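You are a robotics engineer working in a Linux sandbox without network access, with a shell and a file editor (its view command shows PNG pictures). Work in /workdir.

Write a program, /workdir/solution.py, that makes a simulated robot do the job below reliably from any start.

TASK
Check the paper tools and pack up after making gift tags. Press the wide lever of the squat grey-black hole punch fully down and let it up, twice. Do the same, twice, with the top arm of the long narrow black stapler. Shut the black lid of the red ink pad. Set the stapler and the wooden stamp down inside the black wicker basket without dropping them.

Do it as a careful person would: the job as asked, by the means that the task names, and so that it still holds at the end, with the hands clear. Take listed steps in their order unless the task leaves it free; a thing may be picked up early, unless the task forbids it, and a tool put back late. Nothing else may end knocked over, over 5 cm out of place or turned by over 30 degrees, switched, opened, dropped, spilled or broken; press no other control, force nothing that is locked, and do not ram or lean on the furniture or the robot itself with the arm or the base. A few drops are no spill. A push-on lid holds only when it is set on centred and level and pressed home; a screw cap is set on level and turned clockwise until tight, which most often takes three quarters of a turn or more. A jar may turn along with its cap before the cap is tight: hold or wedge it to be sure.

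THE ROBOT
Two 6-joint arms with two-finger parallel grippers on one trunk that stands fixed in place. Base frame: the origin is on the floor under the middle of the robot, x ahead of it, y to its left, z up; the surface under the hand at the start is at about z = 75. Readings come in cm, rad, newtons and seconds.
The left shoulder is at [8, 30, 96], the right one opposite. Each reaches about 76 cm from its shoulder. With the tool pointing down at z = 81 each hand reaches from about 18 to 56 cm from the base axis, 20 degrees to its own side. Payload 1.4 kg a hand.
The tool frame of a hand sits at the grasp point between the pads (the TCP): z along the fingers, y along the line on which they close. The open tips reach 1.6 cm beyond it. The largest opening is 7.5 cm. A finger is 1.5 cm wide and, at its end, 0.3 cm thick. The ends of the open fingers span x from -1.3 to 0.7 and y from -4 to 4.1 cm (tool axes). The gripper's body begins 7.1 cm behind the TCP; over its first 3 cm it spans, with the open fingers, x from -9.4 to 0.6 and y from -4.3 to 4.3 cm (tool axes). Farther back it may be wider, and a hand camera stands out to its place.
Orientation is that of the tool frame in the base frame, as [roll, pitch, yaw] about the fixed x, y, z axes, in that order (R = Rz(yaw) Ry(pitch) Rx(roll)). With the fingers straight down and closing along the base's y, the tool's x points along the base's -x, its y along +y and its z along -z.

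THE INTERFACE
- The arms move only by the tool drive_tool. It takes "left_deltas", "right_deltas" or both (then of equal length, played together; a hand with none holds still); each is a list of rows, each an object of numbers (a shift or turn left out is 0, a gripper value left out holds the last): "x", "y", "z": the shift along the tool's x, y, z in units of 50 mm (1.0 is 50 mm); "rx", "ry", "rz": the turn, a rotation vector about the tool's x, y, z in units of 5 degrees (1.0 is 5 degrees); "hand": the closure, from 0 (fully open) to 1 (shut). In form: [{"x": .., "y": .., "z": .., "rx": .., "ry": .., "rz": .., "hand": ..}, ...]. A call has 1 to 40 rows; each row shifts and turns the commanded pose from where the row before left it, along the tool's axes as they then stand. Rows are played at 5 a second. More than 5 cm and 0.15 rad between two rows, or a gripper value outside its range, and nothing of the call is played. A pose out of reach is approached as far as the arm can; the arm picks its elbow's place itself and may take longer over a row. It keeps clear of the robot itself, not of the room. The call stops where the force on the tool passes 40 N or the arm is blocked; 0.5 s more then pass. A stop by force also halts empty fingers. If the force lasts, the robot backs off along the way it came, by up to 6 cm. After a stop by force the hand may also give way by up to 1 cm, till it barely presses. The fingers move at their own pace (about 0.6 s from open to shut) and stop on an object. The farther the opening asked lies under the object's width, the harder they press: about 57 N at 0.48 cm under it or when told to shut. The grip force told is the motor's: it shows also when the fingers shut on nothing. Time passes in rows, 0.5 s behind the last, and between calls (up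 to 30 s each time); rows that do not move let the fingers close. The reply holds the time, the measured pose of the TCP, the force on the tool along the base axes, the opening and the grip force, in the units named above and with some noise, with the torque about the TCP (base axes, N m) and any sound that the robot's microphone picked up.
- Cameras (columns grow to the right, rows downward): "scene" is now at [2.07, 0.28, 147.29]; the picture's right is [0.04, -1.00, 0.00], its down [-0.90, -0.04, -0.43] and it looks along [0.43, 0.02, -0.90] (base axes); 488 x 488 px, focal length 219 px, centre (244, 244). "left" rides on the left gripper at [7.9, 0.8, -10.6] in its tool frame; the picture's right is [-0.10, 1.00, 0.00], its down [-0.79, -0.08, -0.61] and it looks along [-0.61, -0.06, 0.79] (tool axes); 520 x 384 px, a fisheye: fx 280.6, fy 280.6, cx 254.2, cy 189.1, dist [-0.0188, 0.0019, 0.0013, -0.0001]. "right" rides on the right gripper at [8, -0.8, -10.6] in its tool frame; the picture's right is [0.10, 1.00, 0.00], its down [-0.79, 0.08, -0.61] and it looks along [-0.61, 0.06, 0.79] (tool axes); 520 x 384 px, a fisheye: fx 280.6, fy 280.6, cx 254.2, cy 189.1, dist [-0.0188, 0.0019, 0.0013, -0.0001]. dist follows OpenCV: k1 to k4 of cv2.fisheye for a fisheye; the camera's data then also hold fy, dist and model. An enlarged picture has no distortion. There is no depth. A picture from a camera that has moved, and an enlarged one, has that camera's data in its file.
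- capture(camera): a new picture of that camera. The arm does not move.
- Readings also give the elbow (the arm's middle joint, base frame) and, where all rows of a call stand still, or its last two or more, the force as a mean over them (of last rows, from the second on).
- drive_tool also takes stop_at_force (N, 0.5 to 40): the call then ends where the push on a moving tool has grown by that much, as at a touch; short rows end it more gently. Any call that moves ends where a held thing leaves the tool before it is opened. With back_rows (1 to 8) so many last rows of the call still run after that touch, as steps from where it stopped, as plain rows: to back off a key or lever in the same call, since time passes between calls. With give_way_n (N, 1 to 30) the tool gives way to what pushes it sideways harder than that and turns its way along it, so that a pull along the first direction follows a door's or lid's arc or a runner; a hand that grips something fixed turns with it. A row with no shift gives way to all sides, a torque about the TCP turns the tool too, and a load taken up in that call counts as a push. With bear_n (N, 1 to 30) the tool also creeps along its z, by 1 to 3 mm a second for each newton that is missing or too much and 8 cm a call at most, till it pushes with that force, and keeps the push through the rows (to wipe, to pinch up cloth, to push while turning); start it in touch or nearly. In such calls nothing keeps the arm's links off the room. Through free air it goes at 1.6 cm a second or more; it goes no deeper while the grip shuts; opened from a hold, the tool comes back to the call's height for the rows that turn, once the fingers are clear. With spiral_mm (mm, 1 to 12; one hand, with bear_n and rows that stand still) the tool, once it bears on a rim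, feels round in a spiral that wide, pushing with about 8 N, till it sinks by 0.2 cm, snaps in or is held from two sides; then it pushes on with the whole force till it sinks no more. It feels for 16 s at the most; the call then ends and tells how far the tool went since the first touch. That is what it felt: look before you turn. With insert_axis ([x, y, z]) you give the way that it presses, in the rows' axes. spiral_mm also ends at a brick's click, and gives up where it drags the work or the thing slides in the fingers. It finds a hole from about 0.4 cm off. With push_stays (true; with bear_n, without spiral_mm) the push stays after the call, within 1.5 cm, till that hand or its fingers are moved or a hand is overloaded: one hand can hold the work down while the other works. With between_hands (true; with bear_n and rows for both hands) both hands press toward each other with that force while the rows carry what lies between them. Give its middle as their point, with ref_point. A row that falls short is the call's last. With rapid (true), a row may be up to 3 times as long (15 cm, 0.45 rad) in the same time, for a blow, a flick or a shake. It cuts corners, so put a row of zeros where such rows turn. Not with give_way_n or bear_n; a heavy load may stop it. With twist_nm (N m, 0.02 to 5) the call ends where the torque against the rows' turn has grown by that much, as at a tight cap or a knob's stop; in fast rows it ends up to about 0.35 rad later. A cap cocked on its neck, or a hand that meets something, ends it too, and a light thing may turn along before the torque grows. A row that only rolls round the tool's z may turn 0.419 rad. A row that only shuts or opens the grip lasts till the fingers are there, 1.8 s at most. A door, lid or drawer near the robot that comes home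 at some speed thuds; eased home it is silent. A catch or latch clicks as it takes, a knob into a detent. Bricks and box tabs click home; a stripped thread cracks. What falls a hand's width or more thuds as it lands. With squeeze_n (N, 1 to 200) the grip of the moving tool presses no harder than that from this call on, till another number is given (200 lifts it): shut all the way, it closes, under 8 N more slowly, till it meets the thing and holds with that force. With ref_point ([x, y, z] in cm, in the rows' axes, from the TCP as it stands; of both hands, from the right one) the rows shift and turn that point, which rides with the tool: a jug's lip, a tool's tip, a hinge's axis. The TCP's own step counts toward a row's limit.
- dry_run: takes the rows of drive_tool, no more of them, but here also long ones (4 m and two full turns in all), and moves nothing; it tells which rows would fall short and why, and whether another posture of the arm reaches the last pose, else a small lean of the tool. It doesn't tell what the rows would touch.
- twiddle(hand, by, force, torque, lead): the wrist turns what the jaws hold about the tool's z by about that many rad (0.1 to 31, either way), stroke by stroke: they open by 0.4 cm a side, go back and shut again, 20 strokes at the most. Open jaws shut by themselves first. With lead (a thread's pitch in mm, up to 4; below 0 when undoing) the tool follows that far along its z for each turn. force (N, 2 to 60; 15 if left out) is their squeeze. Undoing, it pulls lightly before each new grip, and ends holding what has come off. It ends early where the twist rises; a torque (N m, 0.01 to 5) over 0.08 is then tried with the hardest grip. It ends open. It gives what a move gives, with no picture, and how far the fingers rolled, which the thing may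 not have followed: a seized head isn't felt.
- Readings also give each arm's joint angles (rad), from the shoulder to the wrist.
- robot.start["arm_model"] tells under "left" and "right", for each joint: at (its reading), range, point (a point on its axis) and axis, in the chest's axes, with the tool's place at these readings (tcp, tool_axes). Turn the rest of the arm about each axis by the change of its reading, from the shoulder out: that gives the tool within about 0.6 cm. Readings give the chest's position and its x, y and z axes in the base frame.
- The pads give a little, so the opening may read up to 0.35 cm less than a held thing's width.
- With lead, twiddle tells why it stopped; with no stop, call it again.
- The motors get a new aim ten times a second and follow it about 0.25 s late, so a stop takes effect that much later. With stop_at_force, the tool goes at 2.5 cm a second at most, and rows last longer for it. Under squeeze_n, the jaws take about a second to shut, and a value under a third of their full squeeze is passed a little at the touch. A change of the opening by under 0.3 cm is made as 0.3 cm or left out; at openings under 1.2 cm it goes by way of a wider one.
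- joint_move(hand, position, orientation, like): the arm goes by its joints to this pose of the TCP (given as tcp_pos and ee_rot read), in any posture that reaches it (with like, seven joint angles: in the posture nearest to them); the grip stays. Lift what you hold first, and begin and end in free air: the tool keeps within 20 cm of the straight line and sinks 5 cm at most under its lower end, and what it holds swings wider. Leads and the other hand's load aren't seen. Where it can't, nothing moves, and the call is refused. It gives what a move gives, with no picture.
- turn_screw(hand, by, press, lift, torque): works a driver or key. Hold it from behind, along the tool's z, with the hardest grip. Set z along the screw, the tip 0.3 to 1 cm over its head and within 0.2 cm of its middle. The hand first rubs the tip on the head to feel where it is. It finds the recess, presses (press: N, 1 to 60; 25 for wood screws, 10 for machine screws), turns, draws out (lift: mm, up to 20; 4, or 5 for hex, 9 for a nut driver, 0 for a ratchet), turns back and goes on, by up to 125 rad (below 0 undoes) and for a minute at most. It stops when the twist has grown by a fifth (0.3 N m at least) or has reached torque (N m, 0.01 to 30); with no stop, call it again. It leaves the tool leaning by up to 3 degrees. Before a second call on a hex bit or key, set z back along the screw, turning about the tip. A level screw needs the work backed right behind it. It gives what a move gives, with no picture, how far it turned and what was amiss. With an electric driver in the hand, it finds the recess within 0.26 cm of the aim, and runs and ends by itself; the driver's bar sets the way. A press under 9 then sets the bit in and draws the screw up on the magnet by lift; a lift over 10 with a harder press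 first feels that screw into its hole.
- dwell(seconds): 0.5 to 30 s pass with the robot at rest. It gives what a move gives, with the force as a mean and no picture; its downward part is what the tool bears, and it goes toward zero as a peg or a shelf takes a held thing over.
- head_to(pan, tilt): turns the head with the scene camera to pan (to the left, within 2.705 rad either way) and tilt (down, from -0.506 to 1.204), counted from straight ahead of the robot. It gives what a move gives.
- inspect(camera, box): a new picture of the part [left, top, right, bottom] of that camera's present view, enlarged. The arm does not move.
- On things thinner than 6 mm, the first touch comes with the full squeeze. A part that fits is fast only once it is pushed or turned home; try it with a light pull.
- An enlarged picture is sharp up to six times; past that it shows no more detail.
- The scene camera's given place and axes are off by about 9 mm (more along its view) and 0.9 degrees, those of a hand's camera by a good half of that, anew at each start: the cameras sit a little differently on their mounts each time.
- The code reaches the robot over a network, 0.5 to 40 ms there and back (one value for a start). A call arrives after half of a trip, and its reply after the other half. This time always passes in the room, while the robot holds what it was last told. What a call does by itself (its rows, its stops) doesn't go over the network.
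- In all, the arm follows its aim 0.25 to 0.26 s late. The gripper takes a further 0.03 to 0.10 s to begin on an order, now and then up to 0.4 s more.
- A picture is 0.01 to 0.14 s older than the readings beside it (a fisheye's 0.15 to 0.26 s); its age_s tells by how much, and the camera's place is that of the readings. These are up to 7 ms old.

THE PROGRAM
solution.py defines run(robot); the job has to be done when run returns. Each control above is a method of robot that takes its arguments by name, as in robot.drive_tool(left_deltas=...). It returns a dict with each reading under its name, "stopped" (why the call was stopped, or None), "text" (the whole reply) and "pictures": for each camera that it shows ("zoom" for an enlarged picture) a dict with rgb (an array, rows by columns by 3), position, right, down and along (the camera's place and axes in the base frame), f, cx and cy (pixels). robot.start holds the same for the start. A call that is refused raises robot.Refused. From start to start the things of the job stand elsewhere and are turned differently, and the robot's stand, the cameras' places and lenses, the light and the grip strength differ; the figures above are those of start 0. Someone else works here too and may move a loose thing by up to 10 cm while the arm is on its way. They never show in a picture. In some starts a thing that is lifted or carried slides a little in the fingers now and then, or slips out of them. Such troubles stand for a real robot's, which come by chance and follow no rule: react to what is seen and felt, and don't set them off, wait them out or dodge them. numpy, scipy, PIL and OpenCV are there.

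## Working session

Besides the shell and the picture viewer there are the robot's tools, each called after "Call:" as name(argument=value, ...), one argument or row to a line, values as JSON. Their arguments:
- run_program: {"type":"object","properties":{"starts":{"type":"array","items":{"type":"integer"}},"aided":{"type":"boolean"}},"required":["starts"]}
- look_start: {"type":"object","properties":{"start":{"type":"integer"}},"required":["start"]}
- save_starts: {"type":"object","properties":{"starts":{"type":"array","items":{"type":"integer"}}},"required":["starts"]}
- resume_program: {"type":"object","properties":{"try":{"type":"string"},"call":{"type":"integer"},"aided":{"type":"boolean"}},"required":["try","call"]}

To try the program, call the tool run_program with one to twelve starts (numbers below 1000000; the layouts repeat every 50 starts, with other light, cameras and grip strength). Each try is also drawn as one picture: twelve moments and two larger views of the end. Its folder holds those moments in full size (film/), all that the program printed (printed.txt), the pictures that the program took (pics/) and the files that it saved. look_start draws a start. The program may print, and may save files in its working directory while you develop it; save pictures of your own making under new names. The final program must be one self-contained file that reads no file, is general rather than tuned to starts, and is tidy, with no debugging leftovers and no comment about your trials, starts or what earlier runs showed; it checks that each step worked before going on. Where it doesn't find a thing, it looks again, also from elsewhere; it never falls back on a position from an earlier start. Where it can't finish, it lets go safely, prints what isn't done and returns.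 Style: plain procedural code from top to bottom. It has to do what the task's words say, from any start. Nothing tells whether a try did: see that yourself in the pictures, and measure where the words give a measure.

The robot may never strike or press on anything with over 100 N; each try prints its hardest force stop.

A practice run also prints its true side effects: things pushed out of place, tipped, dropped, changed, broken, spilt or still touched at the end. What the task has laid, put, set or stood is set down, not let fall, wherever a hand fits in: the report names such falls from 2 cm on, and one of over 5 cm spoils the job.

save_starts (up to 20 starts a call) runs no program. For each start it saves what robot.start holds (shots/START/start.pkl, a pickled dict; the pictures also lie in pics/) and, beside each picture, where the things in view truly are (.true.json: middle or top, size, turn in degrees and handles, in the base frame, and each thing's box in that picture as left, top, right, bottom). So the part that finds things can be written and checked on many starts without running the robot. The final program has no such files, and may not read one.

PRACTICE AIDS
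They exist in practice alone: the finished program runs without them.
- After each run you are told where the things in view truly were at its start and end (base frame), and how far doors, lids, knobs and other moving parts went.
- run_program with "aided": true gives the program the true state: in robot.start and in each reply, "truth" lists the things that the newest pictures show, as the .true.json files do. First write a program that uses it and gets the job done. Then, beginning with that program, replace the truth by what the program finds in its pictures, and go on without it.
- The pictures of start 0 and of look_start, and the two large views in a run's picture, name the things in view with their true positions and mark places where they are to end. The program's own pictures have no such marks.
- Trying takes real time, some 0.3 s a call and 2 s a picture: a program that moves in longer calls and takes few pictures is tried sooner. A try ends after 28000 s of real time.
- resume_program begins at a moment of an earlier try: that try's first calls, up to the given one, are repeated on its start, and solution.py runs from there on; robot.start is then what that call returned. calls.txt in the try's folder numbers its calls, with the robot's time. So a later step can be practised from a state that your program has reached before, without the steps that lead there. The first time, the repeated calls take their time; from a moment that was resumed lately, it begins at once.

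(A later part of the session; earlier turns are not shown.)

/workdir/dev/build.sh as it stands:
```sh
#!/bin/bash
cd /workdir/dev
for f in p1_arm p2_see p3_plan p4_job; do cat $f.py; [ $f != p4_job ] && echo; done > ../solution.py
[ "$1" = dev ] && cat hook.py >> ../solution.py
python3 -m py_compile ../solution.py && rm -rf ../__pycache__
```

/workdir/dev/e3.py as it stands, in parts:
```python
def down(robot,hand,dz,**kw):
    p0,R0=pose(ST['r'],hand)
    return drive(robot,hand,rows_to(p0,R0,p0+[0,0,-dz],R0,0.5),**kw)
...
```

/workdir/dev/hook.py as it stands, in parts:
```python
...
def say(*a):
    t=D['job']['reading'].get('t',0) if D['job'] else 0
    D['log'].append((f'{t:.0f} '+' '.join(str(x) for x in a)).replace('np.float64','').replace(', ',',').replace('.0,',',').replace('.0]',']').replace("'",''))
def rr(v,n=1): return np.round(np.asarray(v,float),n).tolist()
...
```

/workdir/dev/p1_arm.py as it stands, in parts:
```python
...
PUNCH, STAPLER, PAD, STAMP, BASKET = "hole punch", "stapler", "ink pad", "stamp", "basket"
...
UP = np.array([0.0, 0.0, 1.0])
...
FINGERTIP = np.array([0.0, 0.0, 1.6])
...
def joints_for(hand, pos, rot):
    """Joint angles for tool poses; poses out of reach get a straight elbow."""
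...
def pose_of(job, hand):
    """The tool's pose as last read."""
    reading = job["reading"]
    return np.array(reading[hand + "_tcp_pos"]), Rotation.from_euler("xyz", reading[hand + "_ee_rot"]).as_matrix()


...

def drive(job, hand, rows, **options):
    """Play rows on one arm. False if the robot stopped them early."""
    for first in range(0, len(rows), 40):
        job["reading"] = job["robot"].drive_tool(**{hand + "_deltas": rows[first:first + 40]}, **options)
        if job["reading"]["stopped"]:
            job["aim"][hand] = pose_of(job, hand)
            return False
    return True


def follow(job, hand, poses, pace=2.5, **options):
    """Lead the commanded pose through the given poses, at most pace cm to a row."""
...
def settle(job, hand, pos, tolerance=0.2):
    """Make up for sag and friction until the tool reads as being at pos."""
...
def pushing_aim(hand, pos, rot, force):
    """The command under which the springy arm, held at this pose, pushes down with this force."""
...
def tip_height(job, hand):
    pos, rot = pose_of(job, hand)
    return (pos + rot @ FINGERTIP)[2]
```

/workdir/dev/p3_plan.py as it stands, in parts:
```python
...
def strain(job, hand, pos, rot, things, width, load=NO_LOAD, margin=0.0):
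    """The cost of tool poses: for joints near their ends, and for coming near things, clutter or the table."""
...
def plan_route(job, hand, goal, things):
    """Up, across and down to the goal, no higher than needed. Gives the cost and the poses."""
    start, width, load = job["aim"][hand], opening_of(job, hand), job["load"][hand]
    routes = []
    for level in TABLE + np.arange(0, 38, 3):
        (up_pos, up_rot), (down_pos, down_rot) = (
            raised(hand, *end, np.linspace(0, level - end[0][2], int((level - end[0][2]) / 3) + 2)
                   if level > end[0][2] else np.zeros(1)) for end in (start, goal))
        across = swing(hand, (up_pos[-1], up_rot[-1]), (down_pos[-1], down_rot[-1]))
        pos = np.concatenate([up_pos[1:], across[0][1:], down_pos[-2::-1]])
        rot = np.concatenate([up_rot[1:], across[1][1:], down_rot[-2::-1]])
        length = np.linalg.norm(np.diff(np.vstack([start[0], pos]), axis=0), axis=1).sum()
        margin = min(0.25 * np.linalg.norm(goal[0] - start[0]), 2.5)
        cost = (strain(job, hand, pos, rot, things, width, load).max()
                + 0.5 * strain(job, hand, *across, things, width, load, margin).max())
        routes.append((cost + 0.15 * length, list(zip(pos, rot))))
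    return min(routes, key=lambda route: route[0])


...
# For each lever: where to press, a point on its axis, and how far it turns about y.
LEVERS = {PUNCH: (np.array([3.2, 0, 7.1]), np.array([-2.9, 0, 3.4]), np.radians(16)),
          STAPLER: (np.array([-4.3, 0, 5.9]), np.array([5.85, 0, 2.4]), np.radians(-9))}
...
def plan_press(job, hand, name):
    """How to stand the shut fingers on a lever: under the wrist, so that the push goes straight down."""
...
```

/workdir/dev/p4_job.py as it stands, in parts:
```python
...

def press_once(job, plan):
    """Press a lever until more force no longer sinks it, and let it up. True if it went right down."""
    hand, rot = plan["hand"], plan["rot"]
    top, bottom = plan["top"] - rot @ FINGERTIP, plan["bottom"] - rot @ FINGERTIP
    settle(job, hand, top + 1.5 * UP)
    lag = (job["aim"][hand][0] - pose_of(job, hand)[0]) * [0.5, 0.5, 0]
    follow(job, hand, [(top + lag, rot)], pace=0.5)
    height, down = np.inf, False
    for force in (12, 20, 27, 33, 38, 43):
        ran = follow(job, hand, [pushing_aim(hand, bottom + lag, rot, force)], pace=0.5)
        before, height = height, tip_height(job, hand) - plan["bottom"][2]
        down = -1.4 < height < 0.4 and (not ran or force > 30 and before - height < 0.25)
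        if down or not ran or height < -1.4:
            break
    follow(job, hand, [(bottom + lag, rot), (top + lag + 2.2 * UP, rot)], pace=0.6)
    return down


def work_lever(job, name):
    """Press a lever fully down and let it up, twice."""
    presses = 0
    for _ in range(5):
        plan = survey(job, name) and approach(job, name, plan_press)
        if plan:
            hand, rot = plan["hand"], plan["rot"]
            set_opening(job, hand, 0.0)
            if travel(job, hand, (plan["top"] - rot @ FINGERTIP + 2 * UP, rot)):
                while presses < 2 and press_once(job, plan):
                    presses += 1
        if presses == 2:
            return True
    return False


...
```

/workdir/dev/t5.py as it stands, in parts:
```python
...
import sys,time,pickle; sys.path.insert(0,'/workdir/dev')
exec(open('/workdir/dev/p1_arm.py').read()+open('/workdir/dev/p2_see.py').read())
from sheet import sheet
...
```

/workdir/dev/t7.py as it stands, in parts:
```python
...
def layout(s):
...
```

Call:
run_program(
  starts=[1,3,4,17,20,26],
  aided=true,
)

```text
start 1: the program ran to its end; ended at 209 s after 111 calls; force stops 0; side effects: none; picture: runs/011_start1/film.png
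truly, at the start (base frame, cm): hole punch lever middle [48.0, -10.0, 80.8], turned to -0.0 degrees (shut 0.0, open 16.0); stapler arm middle [57.8, 8.6, 79.1], turned to -0.0 degrees (shut 0.0, open 9.0); ink pad lid middle [66.9, -14.0, 79.4], turned to 100.0 degrees (shut 0.0, open 180.0); stapler middle [57.7, 8.6, 76.6], turned 20.0 degrees; boo basket middle [54.1, 39.1, 84.6], turned 69.0 degrees; boo stamp middle [70.1, -1.7, 78.6], turned 71.0 degrees; hole punch middle [47.0, -10.0, 76.9], turned 90.0 degrees; ink pad middle [62.0, -14.0, 75.7], turned -90.0 degrees; pouch of peanut butter cups middle [75.5, -32.5, 84.7], turned -112.0 degrees; tumbler lid middle [73.5, -51.5, 92.0], turned -80.0 degrees; halloween tumbler middle [73.5, -51.5, 83.6], turned -80.0 degrees; straw middle [65.8, -60.0, 75.4], turned -87.0 degrees
truly, at the end (base frame, cm): hole punch lever middle [48.1, -10.0, 80.8], turned to -0.0 degrees (shut 0.0, open 16.0); stapler arm middle [57.8, 8.6, 79.1], turned to -0.0 degrees (shut 0.0, open 9.0); ink pad lid middle [66.9, -14.0, 79.4], turned to 100.0 degrees (shut 0.0, open 180.0); stapler middle [57.7, 8.6, 76.6], turned 20.0 degrees; boo basket middle [54.1, 39.1, 84.6], turned 69.0 degrees; boo stamp middle [70.1, -1.7, 78.6], turned 71.0 degrees; wooden gift tag middle [50.0, 70.0, 75.2], turned -90.0 degrees; tumbler lid middle [73.5, -51.5, 92.0], turned -80.0 degrees; straw middle [65.8, -60.0, 75.4], turned -87.0 degrees
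truly, parts that move: hole punch lever turns from 0 (shut) to 16 (open) degrees: -0 at the start, -0 to 16 on the way, -0 at the end; stapler arm turns from 0 (shut) to 9 (open) degrees: -0 at the start, -0 to -0 on the way, -0 at the end; ink pad lid turns from 0 (shut) to 180 (open) degrees: 100 at the start, 100 to 100 on the way, 100 at the end; bath bomb box flap turns from 0 (shut) to 150 (open) degrees: 0 at the start, 0 to 0 on the way, 0 at the end
Not done: press the hole punch twice; press the stapler twice; shut the ink pad; set the stapler in the basket; set the stamp in the basket

start 3: the program ran to its end; ended at 178 s after 102 calls; force stops 0; side effects: none; picture: runs/011_start3/film.png
truly, at the start (base frame, cm): hole punch lever middle [48.0, -30.0, 80.8], turned to -0.0 degrees (shut 0.0, open 16.0); stapler arm middle [49.5, -17.7, 79.1], turned to -0.0 degrees (shut 0.0, open 9.0); ink pad lid middle [66.9, -34.0, 79.4], turned to 100.0 degrees (shut 0.0, open 180.0); stapler middle [49.4, -17.6, 76.6], turned -29.0 degrees; boo basket middle [53.9, 23.3, 84.6], turned 165.0 degrees; boo stamp middle [65.1, -20.0, 78.6], turned -59.0 degrees; hole punch middle [47.0, -30.0, 76.9], turned 90.0 degrees; wooden gift tag middle [50.0, 50.0, 75.2], turned -90.0 degrees; ink pad middle [62.0, -34.0, 75.7], turned -90.0 degrees; pouch of peanut butter cups middle [75.5, -52.5, 84.7], turned -112.0 degrees
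truly, at the end (base frame, cm): hole punch lever middle [48.1, -30.0, 80.8], turned to -0.0 degrees (shut 0.0, open 16.0); stapler arm middle [49.5, -17.7, 79.1], turned to -0.0 degrees (shut 0.0, open 9.0); ink pad lid middle [66.9, -34.0, 79.4], turned to 100.0 degrees (shut 0.0, open 180.0); stapler middle [49.4, -17.6, 76.6], turned -29.0 degrees; boo basket middle [53.9, 23.3, 84.6], turned 165.0 degrees; boo stamp middle [65.1, -20.0, 78.6], turned -59.0 degrees; wooden gift tag middle [50.0, 50.0, 75.2], turned -90.0 degrees; hole punch middle [47.0, -30.0, 76.9], turned 90.0 degrees; ink pad middle [62.0, -34.0, 75.7], turned -90.0 degrees
truly, parts that move: hole punch lever turns from 0 (shut) to 16 (open) degrees: -0 at the start, -0 to 16 on the way, -0 at the end; stapler arm turns from 0 (shut) to 9 (open) degrees: -0 at the start, -0 to -0 on the way, -0 at the end; ink pad lid turns from 0 (shut) to 180 (open) degrees: 100 at the start, 100 to 100 on the way, 100 at the end; bath bomb box flap turns from 0 (shut) to 150 (open) degrees: 0 at the start, 0 to 0 on the way, 0 at the end
Not done: press the hole punch twice; press the stapler twice; shut the ink pad; set the stapler in the basket; set the stamp in the basket

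start 4: the program ran to its end; ended at 197 s after 99 calls; force stops 0; side effects: none; picture: runs/011_start4/film.png
truly, at the start (base frame, cm): hole punch lever middle [48.0, -15.0, 80.8], turned to -0.0 degrees (shut 0.0, open 16.0); stapler arm middle [50.0, -0.3, 79.1], turned to -0.0 degrees (shut 0.0, open 9.0); ink pad lid middle [66.9, -19.0, 79.4], turned to 100.0 degrees (shut 0.0, open 180.0); stapler middle [49.9, -0.2, 76.6], turned -66.0 degrees; boo basket middle [52.4, 25.9, 84.6], turned 5.0 degrees; boo stamp middle [71.2, 6.3, 78.6], turned -101.0 degrees; hole punch middle [47.0, -15.0, 76.9], turned 90.0 degrees; ink pad middle [62.0, -19.0, 75.7], turned -90.0 degrees; pouch of peanut butter cups middle [75.5, -37.5, 84.7], turned -112.0 degrees; wooden gift tag middle [50.0, 65.0, 75.2], turned -90.0 degrees; tumbler lid middle [73.5, -56.5, 92.0], turned -80.0 degrees; halloween tumbler middle [73.5, -56.5, 83.6], turned -80.0 degrees
truly, at the end (base frame, cm): hole punch lever middle [48.0, -15.0, 80.8], turned to -0.0 degrees (shut 0.0, open 16.0); stapler arm middle [50.0, -0.3, 79.1], turned to -0.0 degrees (shut 0.0, open 9.0); ink pad lid middle [66.9, -19.0, 79.4], turned to 100.0 degrees (shut 0.0, open 180.0); stapler middle [49.9, -0.2, 76.6], turned -66.0 degrees; boo basket middle [52.4, 25.9, 84.6], turned 5.0 degrees; boo stamp middle [71.2, 6.3, 78.6], turned -101.0 degrees; wooden gift tag middle [50.0, 65.0, 75.2], turned -90.0 degrees; hole punch middle [47.0, -15.0, 76.9], turned 90.0 degrees; tumbler lid middle [73.5, -56.5, 92.0], turned -80.0 degrees
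truly, parts that move: hole punch lever turns from 0 (shut) to 16 (open) degrees: -0 at the start, -0 to 16 on the way, -0 at the end; stapler arm turns from 0 (shut) to 9 (open) degrees: -0 at the start, -0 to -0 on the way, -0 at the end; ink pad lid turns from 0 (shut) to 180 (open) degrees: 100 at the start, 100 to 100 on the way, 100 at the end; bath bomb box flap turns from 0 (shut) to 150 (open) degrees: 0 at the start, 0 to 0 on the way, 0 at the end
Not done: press the hole punch twice; press the stapler twice; shut the ink pad; set the stapler in the basket; set the stamp in the basket

start 17: the program ran to its end; ended at 357 s after 166 calls; force stops 0; side effects: none; picture: runs/011_start17/film.png
truly, at the start (base frame, cm): hole punch lever middle [43.0, -20.0, 80.8], turned to -0.0 degrees (shut 0.0, open 16.0); stapler arm middle [41.1, -8.7, 79.1], turned to -0.0 degrees (shut 0.0, open 9.0); ink pad lid middle [61.9, -24.0, 79.4], turned to 100.0 degrees (shut 0.0, open 180.0); stapler middle [41.0, -8.7, 76.6], turned 3.0 degrees; boo basket middle [56.3, 26.5, 84.6], turned -179.0 degrees; boo stamp middle [60.3, 0.6, 78.6], turned -4.0 degrees; hole punch middle [42.0, -20.0, 76.9], turned 90.0 degrees; ink pad middle [57.0, -24.0, 75.7], turned -90.0 degrees; wooden gift tag middle [45.0, 60.0, 75.2], turned -90.0 degrees; pouch of peanut butter cups middle [70.5, -42.5, 84.7], turned -112.0 degrees; wooden gift tag middle [65.0, 60.0, 75.2], turned -90.0 degrees; tumbler lid middle [68.5, -61.5, 92.0], turned -80.0 degrees; halloween tumbler middle [68.5, -61.5, 83.6], turned -80.0 degrees
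truly, at the end (base frame, cm): hole punch lever middle [43.0, -20.0, 80.8], turned to -0.0 degrees (shut 0.0, open 16.0); stapler arm middle [59.6, 26.7, 79.7], turned to -0.0 degrees (shut 0.0, open 9.0); ink pad lid middle [57.0, -24.0, 76.7], turned to -0.0 degrees (shut 0.0, open 180.0); stapler middle [59.5, 26.7, 77.2], turned 2.0 degrees; boo basket middle [56.3, 26.5, 84.6], turned -179.0 degrees; boo stamp middle [47.9, 30.3, 79.2], turned 85.0 degrees; wooden gift tag middle [45.0, 60.0, 75.2], turned -90.0 degrees; hole punch middle [42.0, -20.0, 76.9], turned 90.0 degrees; tumbler lid middle [68.5, -61.5, 92.0], turned -80.0 degrees
truly, parts that move: hole punch lever turns from 0 (shut) to 16 (open) degrees: -0 at the start, -0 to 16 on the way, -0 at the end; stapler arm turns from 0 (shut) to 9 (open) degrees: -0 at the start, -0 to 9 on the way, -0 at the end; ink pad lid turns from 0 (shut) to 180 (open) degrees: 100 at the start, -0 to 100 on the way, -0 at the end; bath bomb box flap turns from 0 (shut) to 150 (open) degrees: 0 at the start, 0 to 0 on the way, 0 at the end
All done.

start 20: the program ran to its end; ended at 201 s after 107 calls; force stops 0; side effects: none; picture: runs/011_start20/film.png
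truly, at the start (base frame, cm): hole punch lever middle [43.0, -10.0, 80.8], turned to -0.0 degrees (shut 0.0, open 16.0); stapler arm middle [48.6, 5.6, 79.1], turned to -0.0 degrees (shut 0.0, open 9.0); ink pad lid middle [61.9, -14.0, 79.4], turned to 100.0 degrees (shut 0.0, open 180.0); stapler middle [48.6, 5.5, 76.6], turned 102.0 degrees; boo basket middle [48.8, 34.5, 84.6], turned -88.0 degrees; boo stamp middle [65.7, -0.5, 78.6], turned 90.0 degrees; hole punch middle [42.0, -10.0, 76.9], turned 90.0 degrees; ink pad middle [57.0, -14.0, 75.7], turned -90.0 degrees; pouch of peanut butter cups middle [70.5, -32.5, 84.7], turned -112.0 degrees; tumbler lid middle [68.5, -51.5, 92.0], turned -80.0 degrees; halloween tumbler middle [68.5, -51.5, 83.6], turned -80.0 degrees; straw middle [60.8, -60.0, 75.4], turned -87.0 degrees; wooden gift tag middle [45.0, 70.0, 75.2], turned -90.0 degrees
truly, at the end (base frame, cm): hole punch lever middle [43.0, -10.0, 80.8], turned to -0.0 degrees (shut 0.0, open 16.0); stapler arm middle [48.6, 5.6, 79.1], turned to -0.0 degrees (shut 0.0, open 9.0); ink pad lid middle [61.9, -14.0, 79.4], turned to 100.0 degrees (shut 0.0, open 180.0); stapler middle [48.6, 5.5, 76.6], turned 102.0 degrees; boo basket middle [48.8, 34.5, 84.6], turned -88.0 degrees; boo stamp middle [65.7, -0.5, 78.6], turned 90.0 degrees; wooden gift tag middle [45.0, 70.0, 75.2], turned -90.0 degrees; tumbler lid middle [68.5, -51.5, 92.0], turned -80.0 degrees; straw middle [60.8, -60.0, 75.4], turned -87.0 degrees; halloween tumbler middle [68.5, -51.5, 83.6], turned -80.0 degrees
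truly, parts that move: hole punch lever turns from 0 (shut) to 16 (open) degrees: -0 at the start, -0 to 16 on the way, -0 at the end; stapler arm turns from 0 (shut) to 9 (open) degrees: -0 at the start, -0 to -0 on the way, -0 at the end; ink pad lid turns from 0 (shut) to 180 (open) degrees: 100 at the start, 100 to 100 on the way, 100 at the end; bath bomb box flap turns from 0 (shut) to 150 (open) degrees: 0 at the start, 0 to 0 on the way, 0 at the end
Not done: press the hole punch twice; press the stapler twice; shut the ink pad; set the stapler in the basket; set the stamp in the basket

start 26: the program ran to its end; ended at 197 s after 104 calls; force stops 0; side effects: none; picture: runs/011_start26/film.png
truly, at the start (base frame, cm): hole punch lever middle [48.0, -15.0, 80.8], turned to -0.0 degrees (shut 0.0, open 16.0); stapler arm middle [53.3, 1.7, 79.1], turned to -0.0 degrees (shut 0.0, open 9.0); ink pad lid middle [66.9, -19.0, 79.4], turned to 100.0 degrees (shut 0.0, open 180.0); stapler middle [53.3, 1.8, 76.6], turned -74.0 degrees; boo basket middle [60.0, 25.0, 84.6], turned 0.0 degrees; boo stamp middle [68.3, 4.5, 78.6], turned 88.0 degrees; hole punch middle [47.0, -15.0, 76.9], turned 90.0 degrees; ink pad middle [62.0, -19.0, 75.7], turned -90.0 degrees; pouch of peanut butter cups middle [75.5, -37.5, 84.7], turned -112.0 degrees; wooden gift tag middle [50.0, 65.0, 75.2], turned -90.0 degrees; halloween tumbler middle [73.5, -56.5, 83.6], turned -80.0 degrees; tumbler lid middle [73.5, -56.5, 92.0], turned -80.0 degrees
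truly, at the end (base frame, cm): hole punch lever middle [48.1, -15.0, 80.8], turned to -0.0 degrees (shut 0.0, open 16.0); stapler arm middle [53.3, 1.7, 79.1], turned to -0.0 degrees (shut 0.0, open 9.0); ink pad lid middle [66.9, -19.0, 79.4], turned to 100.0 degrees (shut 0.0, open 180.0); stapler middle [53.3, 1.8, 76.6], turned -74.0 degrees; boo basket middle [60.0, 25.0, 84.6], turned 0.0 degrees; boo stamp middle [68.3, 4.5, 78.6], turned 88.0 degrees; wooden gift tag middle [50.0, 65.0, 75.2], turned -90.0 degrees
truly, parts that move: hole punch lever turns from 0 (shut) to 16 (open) degrees: -0 at the start, -0 to 16 on the way, -0 at the end; stapler arm turns from 0 (shut) to 9 (open) degrees: -0 at the start, -0 to -0 on the way, -0 at the end; ink pad lid turns from 0 (shut) to 180 (open) degrees: 100 at the start, 100 to 100 on the way, 100 at the end; bath bomb box flap turns from 0 (shut) to 150 (open) degrees: 0 at the start, 0 to 0 on the way, 0 at the end
Not done: press the hole punch twice; press the stapler twice; shut the ink pad; set the stapler in the basket; set the stamp in the basket
```

```bash
cd /workdir; for s in 1 3 4 20 26; do echo == $s; grep -E "press|STOP" runs/011_start$s/log.txt | head -2|cut -c1-250; done; cat runs/011_start17/log.txt | grep -v locate
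```

```text
== 1
46   STOP 35 stopped in row 6 (right hand): the arm was blocked (hand on something outside); the commanded pose is now the measured one
51 press False 5.28 [6.12/14N/8.7,5.34/20N/14.8,4.88/25N/16.0,6.95/8N/3.1] up 1.1 -0.0
== 3
41   STOP 32 stopped in row 5 (right hand): the arm was blocked (hand on something outside); the commanded pose is now the measured one
46 press False 5.28 [5.96/13N/7.3,5.50/21N/11.4,4.92/25N/15.8,4.36/29N/16.0,6.56/8N/3.2] up -0.0 -0.0
== 4
45   STOP 33 stopped in row 5 (right hand): the arm was blocked (hand on something outside); the commanded pose is now the measured one
49 press False 5.28 [5.95/14N/7.9,5.36/19N/12.5,4.78/26N/16.0,4.25/28N/16.0,6.65/8N/2.6] up -0.0 -0.0
== 20
44   STOP 33 stopped in row 5 (right hand): the arm was blocked (hand on something outside); the commanded pose is now the measured one
49 press False 5.28 [5.70/13N/10.9,5.08/20N/16.0,4.86/26N/16.0,4.37/29N/16.0,6.51/8N/3.9] up 0.0 -0.0
== 26
44   STOP 32 stopped in row 4 (right hand): the arm was blocked (hand on something outside); the commanded pose is now the measured one
48 press False 5.28 [5.71/13N/9.7,5.13/19N/15.3,4.88/26N/16.0,4.39/31N/16.0,6.56/7N/2.0] up -0.0 -0.0
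17 mount {left: ((0.43),[0,0.3,-0]),right: ((0.55),[0.2,0.3,0])}
30 sight 26 right punch[-0.5,-0.3]-3 [0.8,0.92] mount 0.55 [0.2,0.3,0]
30 plan 26 hole punch (right,(0.1),8,)
41   SND 34 thud
51 press True 5.28 [5.80/14N/8.5,5.29/19N/13.7,4.99/26N/16.0,4.54/30N/16.0,4.51/34N/16.0] up -0.0 -0.0
59   SND 44 thud
69 press True 5.28 [5.80/14N/8.8,5.22/20N/14.4,5.01/26N/16.0,4.51/29N/16.0,4.46/34N/16.0] up -0.0 -0.0
84 sight 53 right apler[-0.1,-0.5]-3 [0.94,0.96] mount 0.55 [0.2,0.3,0]
84 plan 53 stapler (right,(0.1),8,)
92   SND 59 thud
103 press True 4.27 [4.65/15N/5.7,4.02/20N/9.0,3.94/24N/9.0,3.53/30N/9.0,3.50/34N/9.0] up -0.0 -0.0
110   SND 69 thud
121 press True 4.27 [4.69/15N/5.8,4.03/20N/9.0,4.00/24N/9.0,3.56/30N/9.0,3.54/35N/9.0] up -0.0 -0.0
137 sight 80 right k pad[-0.2,0.2]-3 [0.91,0.83] mount 0.55 [0.2,0.3,0]
137 plan 80 ink pad (right,(2.5),35,)
150   SND 85 click
159 lid 87 -0.0 None
183 sight 96 left apler[0.3,0.1]0 [0.8,1] mount 0.43 [0,0.3,-0]
183 plan 96 stapler (left,(6.1),20,True)
197 pick 107 stapler True w 3.46 [40,-7.8,77.2] 4
214 down 113 True cost 1.7 dz [-0.3,-0.1,0] F [-5,1,-1] w 3.46 apler[0.5,0.2]1 [75.6,79.3] 2 -0.0
252 sight 122 right stamp[0.1,-0.4]-1 [0.75,1] mount 0.55 [0.2,0.3,0]
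252 plan 122 stamp (right,(11.1),40,False)
274 pick 133 stamp True w 2.75 [59.5,0.1,79.7] 2
284 down 138 True cost 0.1 dz [1.1,1.2,0.1] F [1,1,-0] w 2.75 stamp[-1,-2]-1 [75,82.3] 2 -0.0
319 sight 148 left stamp[-0.5,0.8]2 [0.96,1] mount 0.43 [0,0.3,-0]
319 plan 148 stamp (left,(2.7),4,True)
330   MOVED boo stamp [39,2.1,78.6] -4.0 -> [38.6,2.5,78.6] -5.0 tilt 0 call 157
334 pick 158 stamp True w 2.72 [38.2,2.9,80.8] 2
348 down 163 True cost 3.2 dz [-0.1,-0.1,0.2] F [-0,0,1] w 2.69 stamp[0,0.3]3 [75.6,83.1] 2 -0.0
357 end calls 166 wall 337
```

```bash
cd /workdir; for s in 1 3 4 20 26; do echo == $s; grep -E "press|STOP|SND" runs/011_start$s/log.txt | cut -c1-110 | sed 's/stopped in//; s/(right hand).*//' | head -6 | tr '\n' ';'; echo; done; sed -n 28,36p runs/011_start3/calls.txt | cut -c1-200; cat > dev/t8.py <<'EOF'
exec(open('/workdir/dev/t7.py').read().split("if __name__")[0])
for s in (8,17,20,1,26,4,3):
    job,T=layout(s); p=plan_press(job,'right',PUNCH); b=p['bottom']-p['rot']@FINGERTIP
    print(s,[(f,round(np.linalg.norm(pushing_aim('right',b,p['rot'],f)[0]-b),1),round(abs(joints_for('right',*pushing_aim('right',b,p['rot'],f))-joints_for('right',b,p['rot'])).max(),3)) for f in (27,33,38)])
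EOF
python3 dev/t8.py | sed 's/np.float64//g'
```

```text
== 1
44   SND 34 thud;46   STOP 35  row 6 ;51 press False 5.28 [6.12/14N/8.7,5.34/20N/14.8,4.88/25N/16.0,6.95/8N/3.1] up 1.1 -0.0;81   SND 50 thud;83   STOP 51  row 7 ;88 press False 5.28 [5.40/22N/14.1,4.84/28N/16.0,6.93/7N/3.0] up 1.2 -0.0;
== 3
38   SND 30 thud;41   STOP 32  row 5 ;46 press False 5.28 [5.96/13N/7.3,5.50/21N/11.4,4.92/25N/15.8,4.36/29N/16.0,6.56/8N/3.2] up -0.0 -0.0;70   SND 47 thud;74   STOP 49  row 4 ;78 press False 5.28 [5.20/20N/14.7,4.92/27N/16.0,4.29/32N/16.0,6.71/8N/3.5] up -0.0 -0.0;
== 4
41   SND 31 thud;45   STOP 33  row 5 ;49 press False 5.28 [5.95/14N/7.9,5.36/19N/12.5,4.78/26N/16.0,4.25/28N/16.0,6.65/8N/2.6] up -0.0 -0.0;78   SND 48 thud;80   STOP 49  row 6 ;85 press False 5.28 [5.12/19N/14.9,4.77/27N/16.0,6.76/8N/2.6] up 0.1 -0.0;
== 20
39   SND 30 thud;44   STOP 33  row 5 ;49 press False 5.28 [5.70/13N/10.9,5.08/20N/16.0,4.86/26N/16.0,4.37/29N/16.0,6.51/8N/3.9] up 0.0 -0.0;74   SND 48 thud;81   STOP 51  row 5 ;85 press False 5.28 [5.07/18N/16.0,4.96/26N/16.0,4.34/32N/16.0,6.56/8N/4.1] up 0.8 -0.0;
== 26
38   SND 29 thud;44   STOP 32  row 4 ;48 press False 5.28 [5.71/13N/9.7,5.13/19N/15.3,4.88/26N/16.0,4.39/31N/16.0,6.56/7N/2.0] up -0.0 -0.0;73   SND 47 thud;78   STOP 49  row 6 ;83 press False 5.28 [5.06/18N/16.0,4.98/26N/16.0,6.64/7N/3.0] up -0.0 -0.0;
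28 36.0 s drive_tool
29 38.0 s drive_tool
30 39.7 s drive_tool
31 41.2 s drive_tool
32 42.8 s drive_tool
33 45.5 s drive_tool
34 50.5 s drive_tool
35 50.5 s inspect
36 52.4 s drive_tool
8 [(27, (7.6), (0.129)), (33, (9.2), (0.158)), (38, (10.6), (0.182))]
17 [(27, (7.8), (0.132)), (33, (9.5), (0.162)), (38, (10.9), (0.186))]
20 [(27, (8.8), (0.144)), (33, (10.7), (0.176)), (38, (12.3), (0.203))]
1 [(27, (10.7), (0.159)), (33, (13.0), (0.195)), (38, (14.9), (0.224))]
26 [(27, (9.6), (0.153)), (33, (11.7), (0.187)), (38, (13.5), (0.216))]
4 [(27, (9.6), (0.153)), (33, (11.7), (0.187)), (38, (13.5), (0.216))]
3 [(27, (8.9), (0.145)), (33, (10.8), (0.177)), (38, (12.4), (0.204))]
```

```bash
cd /workdir; python3 - <<'EOF'
s=open('dev/p4_job.py').read()
a=s.index('def press_once'); b=s.index('def work_lever')
s=s[:a]+'''def press_once(job, plan):
    """Press a lever, harder step by step, past its knock at the end stop or until it sinks no
    further, and let it up. True if it went right down."""
    hand, rot = plan["hand"], plan["rot"]
    top, bottom = plan["top"] - rot @ FINGERTIP, plan["bottom"] - rot @ FINGERTIP
    settle(job, hand, top + 1.5 * UP)
    lag = (job["aim"][hand][0] - pose_of(job, hand)[0]) * [0.5, 0.5, 0]
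    follow(job, hand, [(top + lag, rot)], pace=0.5)
    heights, knocked = [np.inf], False
    for force in (12, 19, 24, 28, 32, 36, 40, 44):
        ran = follow(job, hand, [pushing_aim(hand, bottom + lag, rot, force)], pace=0.5)
        heights.append(tip_height(job, hand) - plan["bottom"][2])
        at_end = knocked or not ran or force > 30 and heights[-2] - heights[-1] < 0.12
        knocked = knocked or heard(job, "thud")
        if at_end or heights[-1] < -1.7:
            break
    follow(job, hand, [(bottom + lag, rot)] * ran + [(top + lag + 2.5 * UP, rot)], pace=0.6)
    return min(heights) > -1.7 and (knocked or at_end and min(heights) < -0.3)


'''+s[b:]
open('dev/p4_job.py','w').write(s)
s=open('dev/p1_arm.py').read()
s=s.replace('''def drive(job''','''def heard(job, sound):
    return sound in job["reading"]["text"]


def drive(job''')
open('dev/p1_arm.py','w').write(s)
s=open('dev/p3_plan.py').read()
s=s.replace("np.array([3.2, 0, 7.1])","np.array([3.5, 0, 7.15])")
s=s.replace("+ 0.5 * strain(job, hand, *across, things, width, load, margin).max())","+ 0.5 * strain(job, hand, across[0] - 0.5 * margin * UP, across[1], things, width, load, margin).max())")
open('dev/p3_plan.py','w').write(s)
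EOF
dev/build.sh dev
```

```text
(no output)
```

Call:
run_program(
  starts=[1,3,4,20,26,21],
  aided=true,
)

```text
start 1: the program ran to its end; ended at 374 s after 156 calls; force stops 0; side effects: none; picture: runs/012_start1/film.png
truly, at the start (base frame, cm): hole punch lever middle [48.0, -10.0, 80.8], turned to -0.0 degrees (shut 0.0, open 16.0); stapler arm middle [57.8, 8.6, 79.1], turned to -0.0 degrees (shut 0.0, open 9.0); ink pad lid middle [66.9, -14.0, 79.4], turned to 100.0 degrees (shut 0.0, open 180.0); stapler middle [57.7, 8.6, 76.6], turned 20.0 degrees; boo basket middle [54.1, 39.1, 84.6], turned 69.0 degrees; boo stamp middle [70.1, -1.7, 78.6], turned 71.0 degrees; hole punch middle [47.0, -10.0, 76.9], turned 90.0 degrees; ink pad middle [62.0, -14.0, 75.7], turned -90.0 degrees; pouch of peanut butter cups middle [75.5, -32.5, 84.7], turned -112.0 degrees; tumbler lid middle [73.5, -51.5, 92.0], turned -80.0 degrees; halloween tumbler middle [73.5, -51.5, 83.6], turned -80.0 degrees; straw middle [65.8, -60.0, 75.4], turned -87.0 degrees
truly, at the end (base frame, cm): hole punch lever middle [48.0, -10.0, 80.8], turned to -0.0 degrees (shut 0.0, open 16.0); stapler arm middle [54.0, 44.3, 79.7], turned to -0.0 degrees (shut 0.0, open 9.0); ink pad lid middle [61.7, -14.0, 76.7], turned to -0.0 degrees (shut 0.0, open 180.0); stapler middle [54.0, 44.2, 77.2], turned 65.0 degrees; boo basket middle [54.1, 39.1, 84.6], turned 69.0 degrees; boo stamp middle [55.6, 30.8, 79.2], turned -136.0 degrees; wooden gift tag middle [50.0, 70.0, 75.2], turned -90.0 degrees
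truly, parts that move: hole punch lever turns from 0 (shut) to 16 (open) degrees: -0 at the start, -0 to 16 on the way, -0 at the end; stapler arm turns from 0 (shut) to 9 (open) degrees: -0 at the start, -0 to 9 on the way, -0 at the end; ink pad lid turns from 0 (shut) to 180 (open) degrees: 100 at the start, -0 to 100 on the way, -0 at the end; bath bomb box flap turns from 0 (shut) to 150 (open) degrees: 0 at the start, 0 to 0 on the way, 0 at the end
All done.

start 3: the program ran to its end; ended at 364 s after 142 calls; force stops 0; side effects: none; picture: runs/012_start3/film.png
truly, at the start (base frame, cm): hole punch lever middle [48.0, -30.0, 80.8], turned to -0.0 degrees (shut 0.0, open 16.0); stapler arm middle [49.5, -17.7, 79.1], turned to -0.0 degrees (shut 0.0, open 9.0); ink pad lid middle [66.9, -34.0, 79.4], turned to 100.0 degrees (shut 0.0, open 180.0); stapler middle [49.4, -17.6, 76.6], turned -29.0 degrees; boo basket middle [53.9, 23.3, 84.6], turned 165.0 degrees; boo stamp middle [65.1, -20.0, 78.6], turned -59.0 degrees; hole punch middle [47.0, -30.0, 76.9], turned 90.0 degrees; wooden gift tag middle [50.0, 50.0, 75.2], turned -90.0 degrees; ink pad middle [62.0, -34.0, 75.7], turned -90.0 degrees; pouch of peanut butter cups middle [75.5, -52.5, 84.7], turned -112.0 degrees
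truly, at the end (base frame, cm): hole punch lever middle [48.0, -30.0, 80.8], turned to -0.0 degrees (shut 0.0, open 16.0); stapler arm middle [49.5, -17.7, 79.1], turned to -0.0 degrees (shut 0.0, open 9.0); ink pad lid middle [61.8, -34.0, 76.7], turned to -0.0 degrees (shut 0.0, open 180.0); stapler middle [49.4, -17.6, 76.6], turned -29.0 degrees; boo basket middle [53.9, 23.3, 84.6], turned 165.0 degrees; boo stamp middle [65.1, -20.0, 78.6], turned -59.0 degrees; wooden gift tag middle [50.0, 50.0, 75.2], turned -90.0 degrees; hole punch middle [47.0, -30.0, 76.9], turned 90.0 degrees; ink pad middle [61.8, -34.0, 75.7], turned -90.0 degrees
truly, parts that move: hole punch lever turns from 0 (shut) to 16 (open) degrees: -0 at the start, -0 to 16 on the way, -0 at the end; stapler arm turns from 0 (shut) to 9 (open) degrees: -0 at the start, -0 to 9 on the way, -0 at the end; ink pad lid turns from 0 (shut) to 180 (open) degrees: 100 at the start, -0 to 100 on the way, -0 at the end; bath bomb box flap turns from 0 (shut) to 150 (open) degrees: 0 at the start, 0 to 0 on the way, 0 at the end
Not done: set the stapler in the basket; set the stamp in the basket

start 4: the program ran to its end; ended at 429 s after 177 calls; force stops 0; side effects: none; picture: runs/012_start4/film.png
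truly, at the start (base frame, cm): hole punch lever middle [48.0, -15.0, 80.8], turned to -0.0 degrees (shut 0.0, open 16.0); stapler arm middle [50.0, -0.3, 79.1], turned to -0.0 degrees (shut 0.0, open 9.0); ink pad lid middle [66.9, -19.0, 79.4], turned to 100.0 degrees (shut 0.0, open 180.0); stapler middle [49.9, -0.2, 76.6], turned -66.0 degrees; boo basket middle [52.4, 25.9, 84.6], turned 5.0 degrees; boo stamp middle [71.2, 6.3, 78.6], turned -101.0 degrees; hole punch middle [47.0, -15.0, 76.9], turned 90.0 degrees; ink pad middle [62.0, -19.0, 75.7], turned -90.0 degrees; pouch of peanut butter cups middle [75.5, -37.5, 84.7], turned -112.0 degrees; wooden gift tag middle [50.0, 65.0, 75.2], turned -90.0 degrees; tumbler lid middle [73.5, -56.5, 92.0], turned -80.0 degrees; halloween tumbler middle [73.5, -56.5, 83.6], turned -80.0 degrees
truly, at the end (base frame, cm): hole punch lever middle [48.0, -15.0, 80.8], turned to -0.0 degrees (shut 0.0, open 16.0); stapler arm middle [56.3, 24.9, 79.7], turned to -0.0 degrees (shut 0.0, open 9.0); ink pad lid middle [61.7, -19.1, 76.7], turned to -0.0 degrees (shut 0.0, open 180.0); stapler middle [56.2, 24.8, 77.2], turned 25.0 degrees; boo basket middle [52.4, 25.9, 84.6], turned 5.0 degrees; boo stamp middle [43.2, 28.9, 79.2], turned 5.0 degrees; wooden gift tag middle [50.0, 65.0, 75.2], turned -90.0 degrees; hole punch middle [47.0, -15.0, 76.9], turned 90.0 degrees
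truly, parts that move: hole punch lever turns from 0 (shut) to 16 (open) degrees: -0 at the start, -0 to 16 on the way, -0 at the end; stapler arm turns from 0 (shut) to 9 (open) degrees: -0 at the start, -0 to 9 on the way, -0 at the end; ink pad lid turns from 0 (shut) to 180 (open) degrees: 100 at the start, -0 to 100 on the way, -0 at the end; bath bomb box flap turns from 0 (shut) to 150 (open) degrees: 0 at the start, 0 to 0 on the way, 0 at the end
All done.

start 20: the program ran to its end; ended at 537 s after 184 calls; force stops 0; side effects: none; picture: runs/012_start20/film.png
truly, at the start (base frame, cm): hole punch lever middle [43.0, -10.0, 80.8], turned to -0.0 degrees (shut 0.0, open 16.0); stapler arm middle [48.6, 5.6, 79.1], turned to -0.0 degrees (shut 0.0, open 9.0); ink pad lid middle [61.9, -14.0, 79.4], turned to 100.0 degrees (shut 0.0, open 180.0); stapler middle [48.6, 5.5, 76.6], turned 102.0 degrees; boo basket middle [48.8, 34.5, 84.6], turned -88.0 degrees; boo stamp middle [65.7, -0.5, 78.6], turned 90.0 degrees; hole punch middle [42.0, -10.0, 76.9], turned 90.0 degrees; ink pad middle [57.0, -14.0, 75.7], turned -90.0 degrees; pouch of peanut butter cups middle [70.5, -32.5, 84.7], turned -112.0 degrees; tumbler lid middle [68.5, -51.5, 92.0], turned -80.0 degrees; halloween tumbler middle [68.5, -51.5, 83.6], turned -80.0 degrees; straw middle [60.8, -60.0, 75.4], turned -87.0 degrees; wooden gift tag middle [45.0, 70.0, 75.2], turned -90.0 degrees
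truly, at the end (base frame, cm): hole punch lever middle [43.0, -10.0, 80.8], turned to -0.0 degrees (shut 0.0, open 16.0); stapler arm middle [48.7, 38.1, 79.7], turned to -0.0 degrees (shut 0.0, open 9.0); ink pad lid middle [56.8, -14.0, 76.7], turned to -0.0 degrees (shut 0.0, open 180.0); stapler middle [48.7, 38.0, 77.2], turned 102.0 degrees; boo basket middle [48.8, 34.5, 84.6], turned -88.0 degrees; boo stamp middle [65.7, -0.5, 78.6], turned 90.0 degrees; wooden gift tag middle [45.0, 70.0, 75.2], turned -90.0 degrees; tumbler lid middle [68.5, -51.5, 92.0], turned -80.0 degrees; straw middle [60.8, -60.0, 75.4], turned -87.0 degrees; halloween tumbler middle [68.5, -51.5, 83.6], turned -80.0 degrees
truly, parts that move: hole punch lever turns from 0 (shut) to 16 (open) degrees: -0 at the start, -0 to 16 on the way, -0 at the end; stapler arm turns from 0 (shut) to 9 (open) degrees: -0 at the start, -0 to 9 on the way, -0 at the end; ink pad lid turns from 0 (shut) to 180 (open) degrees: 100 at the start, -0 to 100 on the way, -0 at the end; bath bomb box flap turns from 0 (shut) to 150 (open) degrees: 0 at the start, 0 to 0 on the way, 0 at the end
Not done: set the stamp in the basket

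start 26: the program ran to its end; ended at 448 s after 188 calls; force stops 0; side effects: none; picture: runs/012_start26/film.png
truly, at the start (base frame, cm): hole punch lever middle [48.0, -15.0, 80.8], turned to -0.0 degrees (shut 0.0, open 16.0); stapler arm middle [53.3, 1.7, 79.1], turned to -0.0 degrees (shut 0.0, open 9.0); ink pad lid middle [66.9, -19.0, 79.4], turned to 100.0 degrees (shut 0.0, open 180.0); stapler middle [53.3, 1.8, 76.6], turned -74.0 degrees; boo basket middle [60.0, 25.0, 84.6], turned 0.0 degrees; boo stamp middle [68.3, 4.5, 78.6], turned 88.0 degrees; hole punch middle [47.0, -15.0, 76.9], turned 90.0 degrees; ink pad middle [62.0, -19.0, 75.7], turned -90.0 degrees; pouch of peanut butter cups middle [75.5, -37.5, 84.7], turned -112.0 degrees; wooden gift tag middle [50.0, 65.0, 75.2], turned -90.0 degrees; halloween tumbler middle [73.5, -56.5, 83.6], turned -80.0 degrees; tumbler lid middle [73.5, -56.5, 92.0], turned -80.0 degrees
truly, at the end (base frame, cm): hole punch lever middle [48.0, -15.0, 80.8], turned to -0.0 degrees (shut 0.0, open 16.0); stapler arm middle [63.8, 27.8, 79.7], turned to -0.0 degrees (shut 0.0, open 9.0); ink pad lid middle [61.8, -19.1, 76.7], turned to -0.0 degrees (shut 0.0, open 180.0); stapler middle [63.9, 27.8, 77.2], turned -178.0 degrees; boo basket middle [60.0, 25.0, 84.6], turned 0.0 degrees; boo stamp middle [52.2, 23.0, 79.2], turned -31.0 degrees; wooden gift tag middle [50.0, 65.0, 75.2], turned -90.0 degrees
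truly, parts that move: hole punch lever turns from 0 (shut) to 16 (open) degrees: -0 at the start, -0 to 16 on the way, -0 at the end; stapler arm turns from 0 (shut) to 9 (open) degrees: -0 at the start, -0 to 9 on the way, -0 at the end; ink pad lid turns from 0 (shut) to 180 (open) degrees: 100 at the start, -0 to 100 on the way, -0 at the end; bath bomb box flap turns from 0 (shut) to 150 (open) degrees: 0 at the start, 0 to 0 on the way, 0 at the end
All done.

start 21: the program ran to its end; ended at 201 s after 127 calls; force stops 0; side effects: none; picture: runs/012_start21/film.png
truly, at the start (base frame, cm): hole punch lever middle [38.0, -20.0, 80.8], turned to -0.0 degrees (shut 0.0, open 16.0); stapler arm middle [39.7, -6.5, 79.1], turned to -0.0 degrees (shut 0.0, open 9.0); ink pad lid middle [56.9, -24.0, 79.4], turned to 100.0 degrees (shut 0.0, open 180.0); stapler middle [39.6, -6.4, 76.6], turned -45.0 degrees; boo basket middle [50.0, 20.0, 84.6], turned 0.0 degrees; boo stamp middle [59.7, -10.9, 78.6], turned -50.0 degrees; hole punch middle [37.0, -20.0, 76.9], turned 90.0 degrees; ink pad middle [52.0, -24.0, 75.7], turned -90.0 degrees; pouch of peanut butter cups middle [65.5, -42.5, 84.7], turned -112.0 degrees; wooden gift tag middle [40.0, 60.0, 75.2], turned -90.0 degrees; wooden gift tag middle [60.0, 60.0, 75.2], turned -90.0 degrees; tumbler lid middle [63.5, -61.5, 92.0], turned -80.0 degrees; halloween tumbler middle [63.5, -61.5, 83.6], turned -80.0 degrees; bath bomb box flap middle [77.3, -17.2, 80.3], turned to 0.0 degrees (shut 0.0, open 150.0); black bath bomb box middle [74.8, -4.8, 80.4], turned -79.0 degrees; straw middle [55.8, -70.0, 75.4], turned -87.0 degrees
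truly, at the end (base frame, cm): hole punch lever middle [38.0, -20.0, 80.8], turned to -0.0 degrees (shut 0.0, open 16.0); stapler arm middle [39.7, -6.5, 79.1], turned to -0.0 degrees (shut 0.0, open 9.0); ink pad lid middle [51.9, -24.0, 76.7], turned to -0.0 degrees (shut 0.0, open 180.0); stapler middle [39.6, -6.4, 76.6], turned -45.0 degrees; boo basket middle [50.0, 20.0, 84.6], turned 0.0 degrees; boo stamp middle [59.7, -10.9, 78.6], turned -50.0 degrees; wooden gift tag middle [40.0, 60.0, 75.2], turned -90.0 degrees; tumbler lid middle [63.5, -61.5, 92.0], turned -80.0 degrees; hole punch middle [37.0, -20.0, 76.9], turned 90.0 degrees; halloween tumbler middle [63.5, -61.5, 83.6], turned -80.0 degrees; pouch of peanut butter cups middle [65.5, -42.5, 84.7], turned -112.0 degrees; wooden gift tag middle [60.0, 60.0, 75.2], turned -90.0 degrees; ink pad middle [51.9, -24.0, 75.7], turned -90.0 degrees; straw middle [55.8, -70.0, 75.4], turned -87.0 degrees
truly, parts that move: hole punch lever turns from 0 (shut) to 16 (open) degrees: -0 at the start, -0 to 16 on the way, -0 at the end; stapler arm turns from 0 (shut) to 9 (open) degrees: -0 at the start, -0 to 9 on the way, -0 at the end; ink pad lid turns from 0 (shut) to 180 (open) degrees: 100 at the start, -0 to 100 on the way, -0 at the end; bath bomb box flap turns from 0 (shut) to 150 (open) degrees: 0 at the start, 0 to 0 on the way, 0 at the end
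Not done: shut the ink pad; set the stapler in the basket; set the stamp in the basket
```

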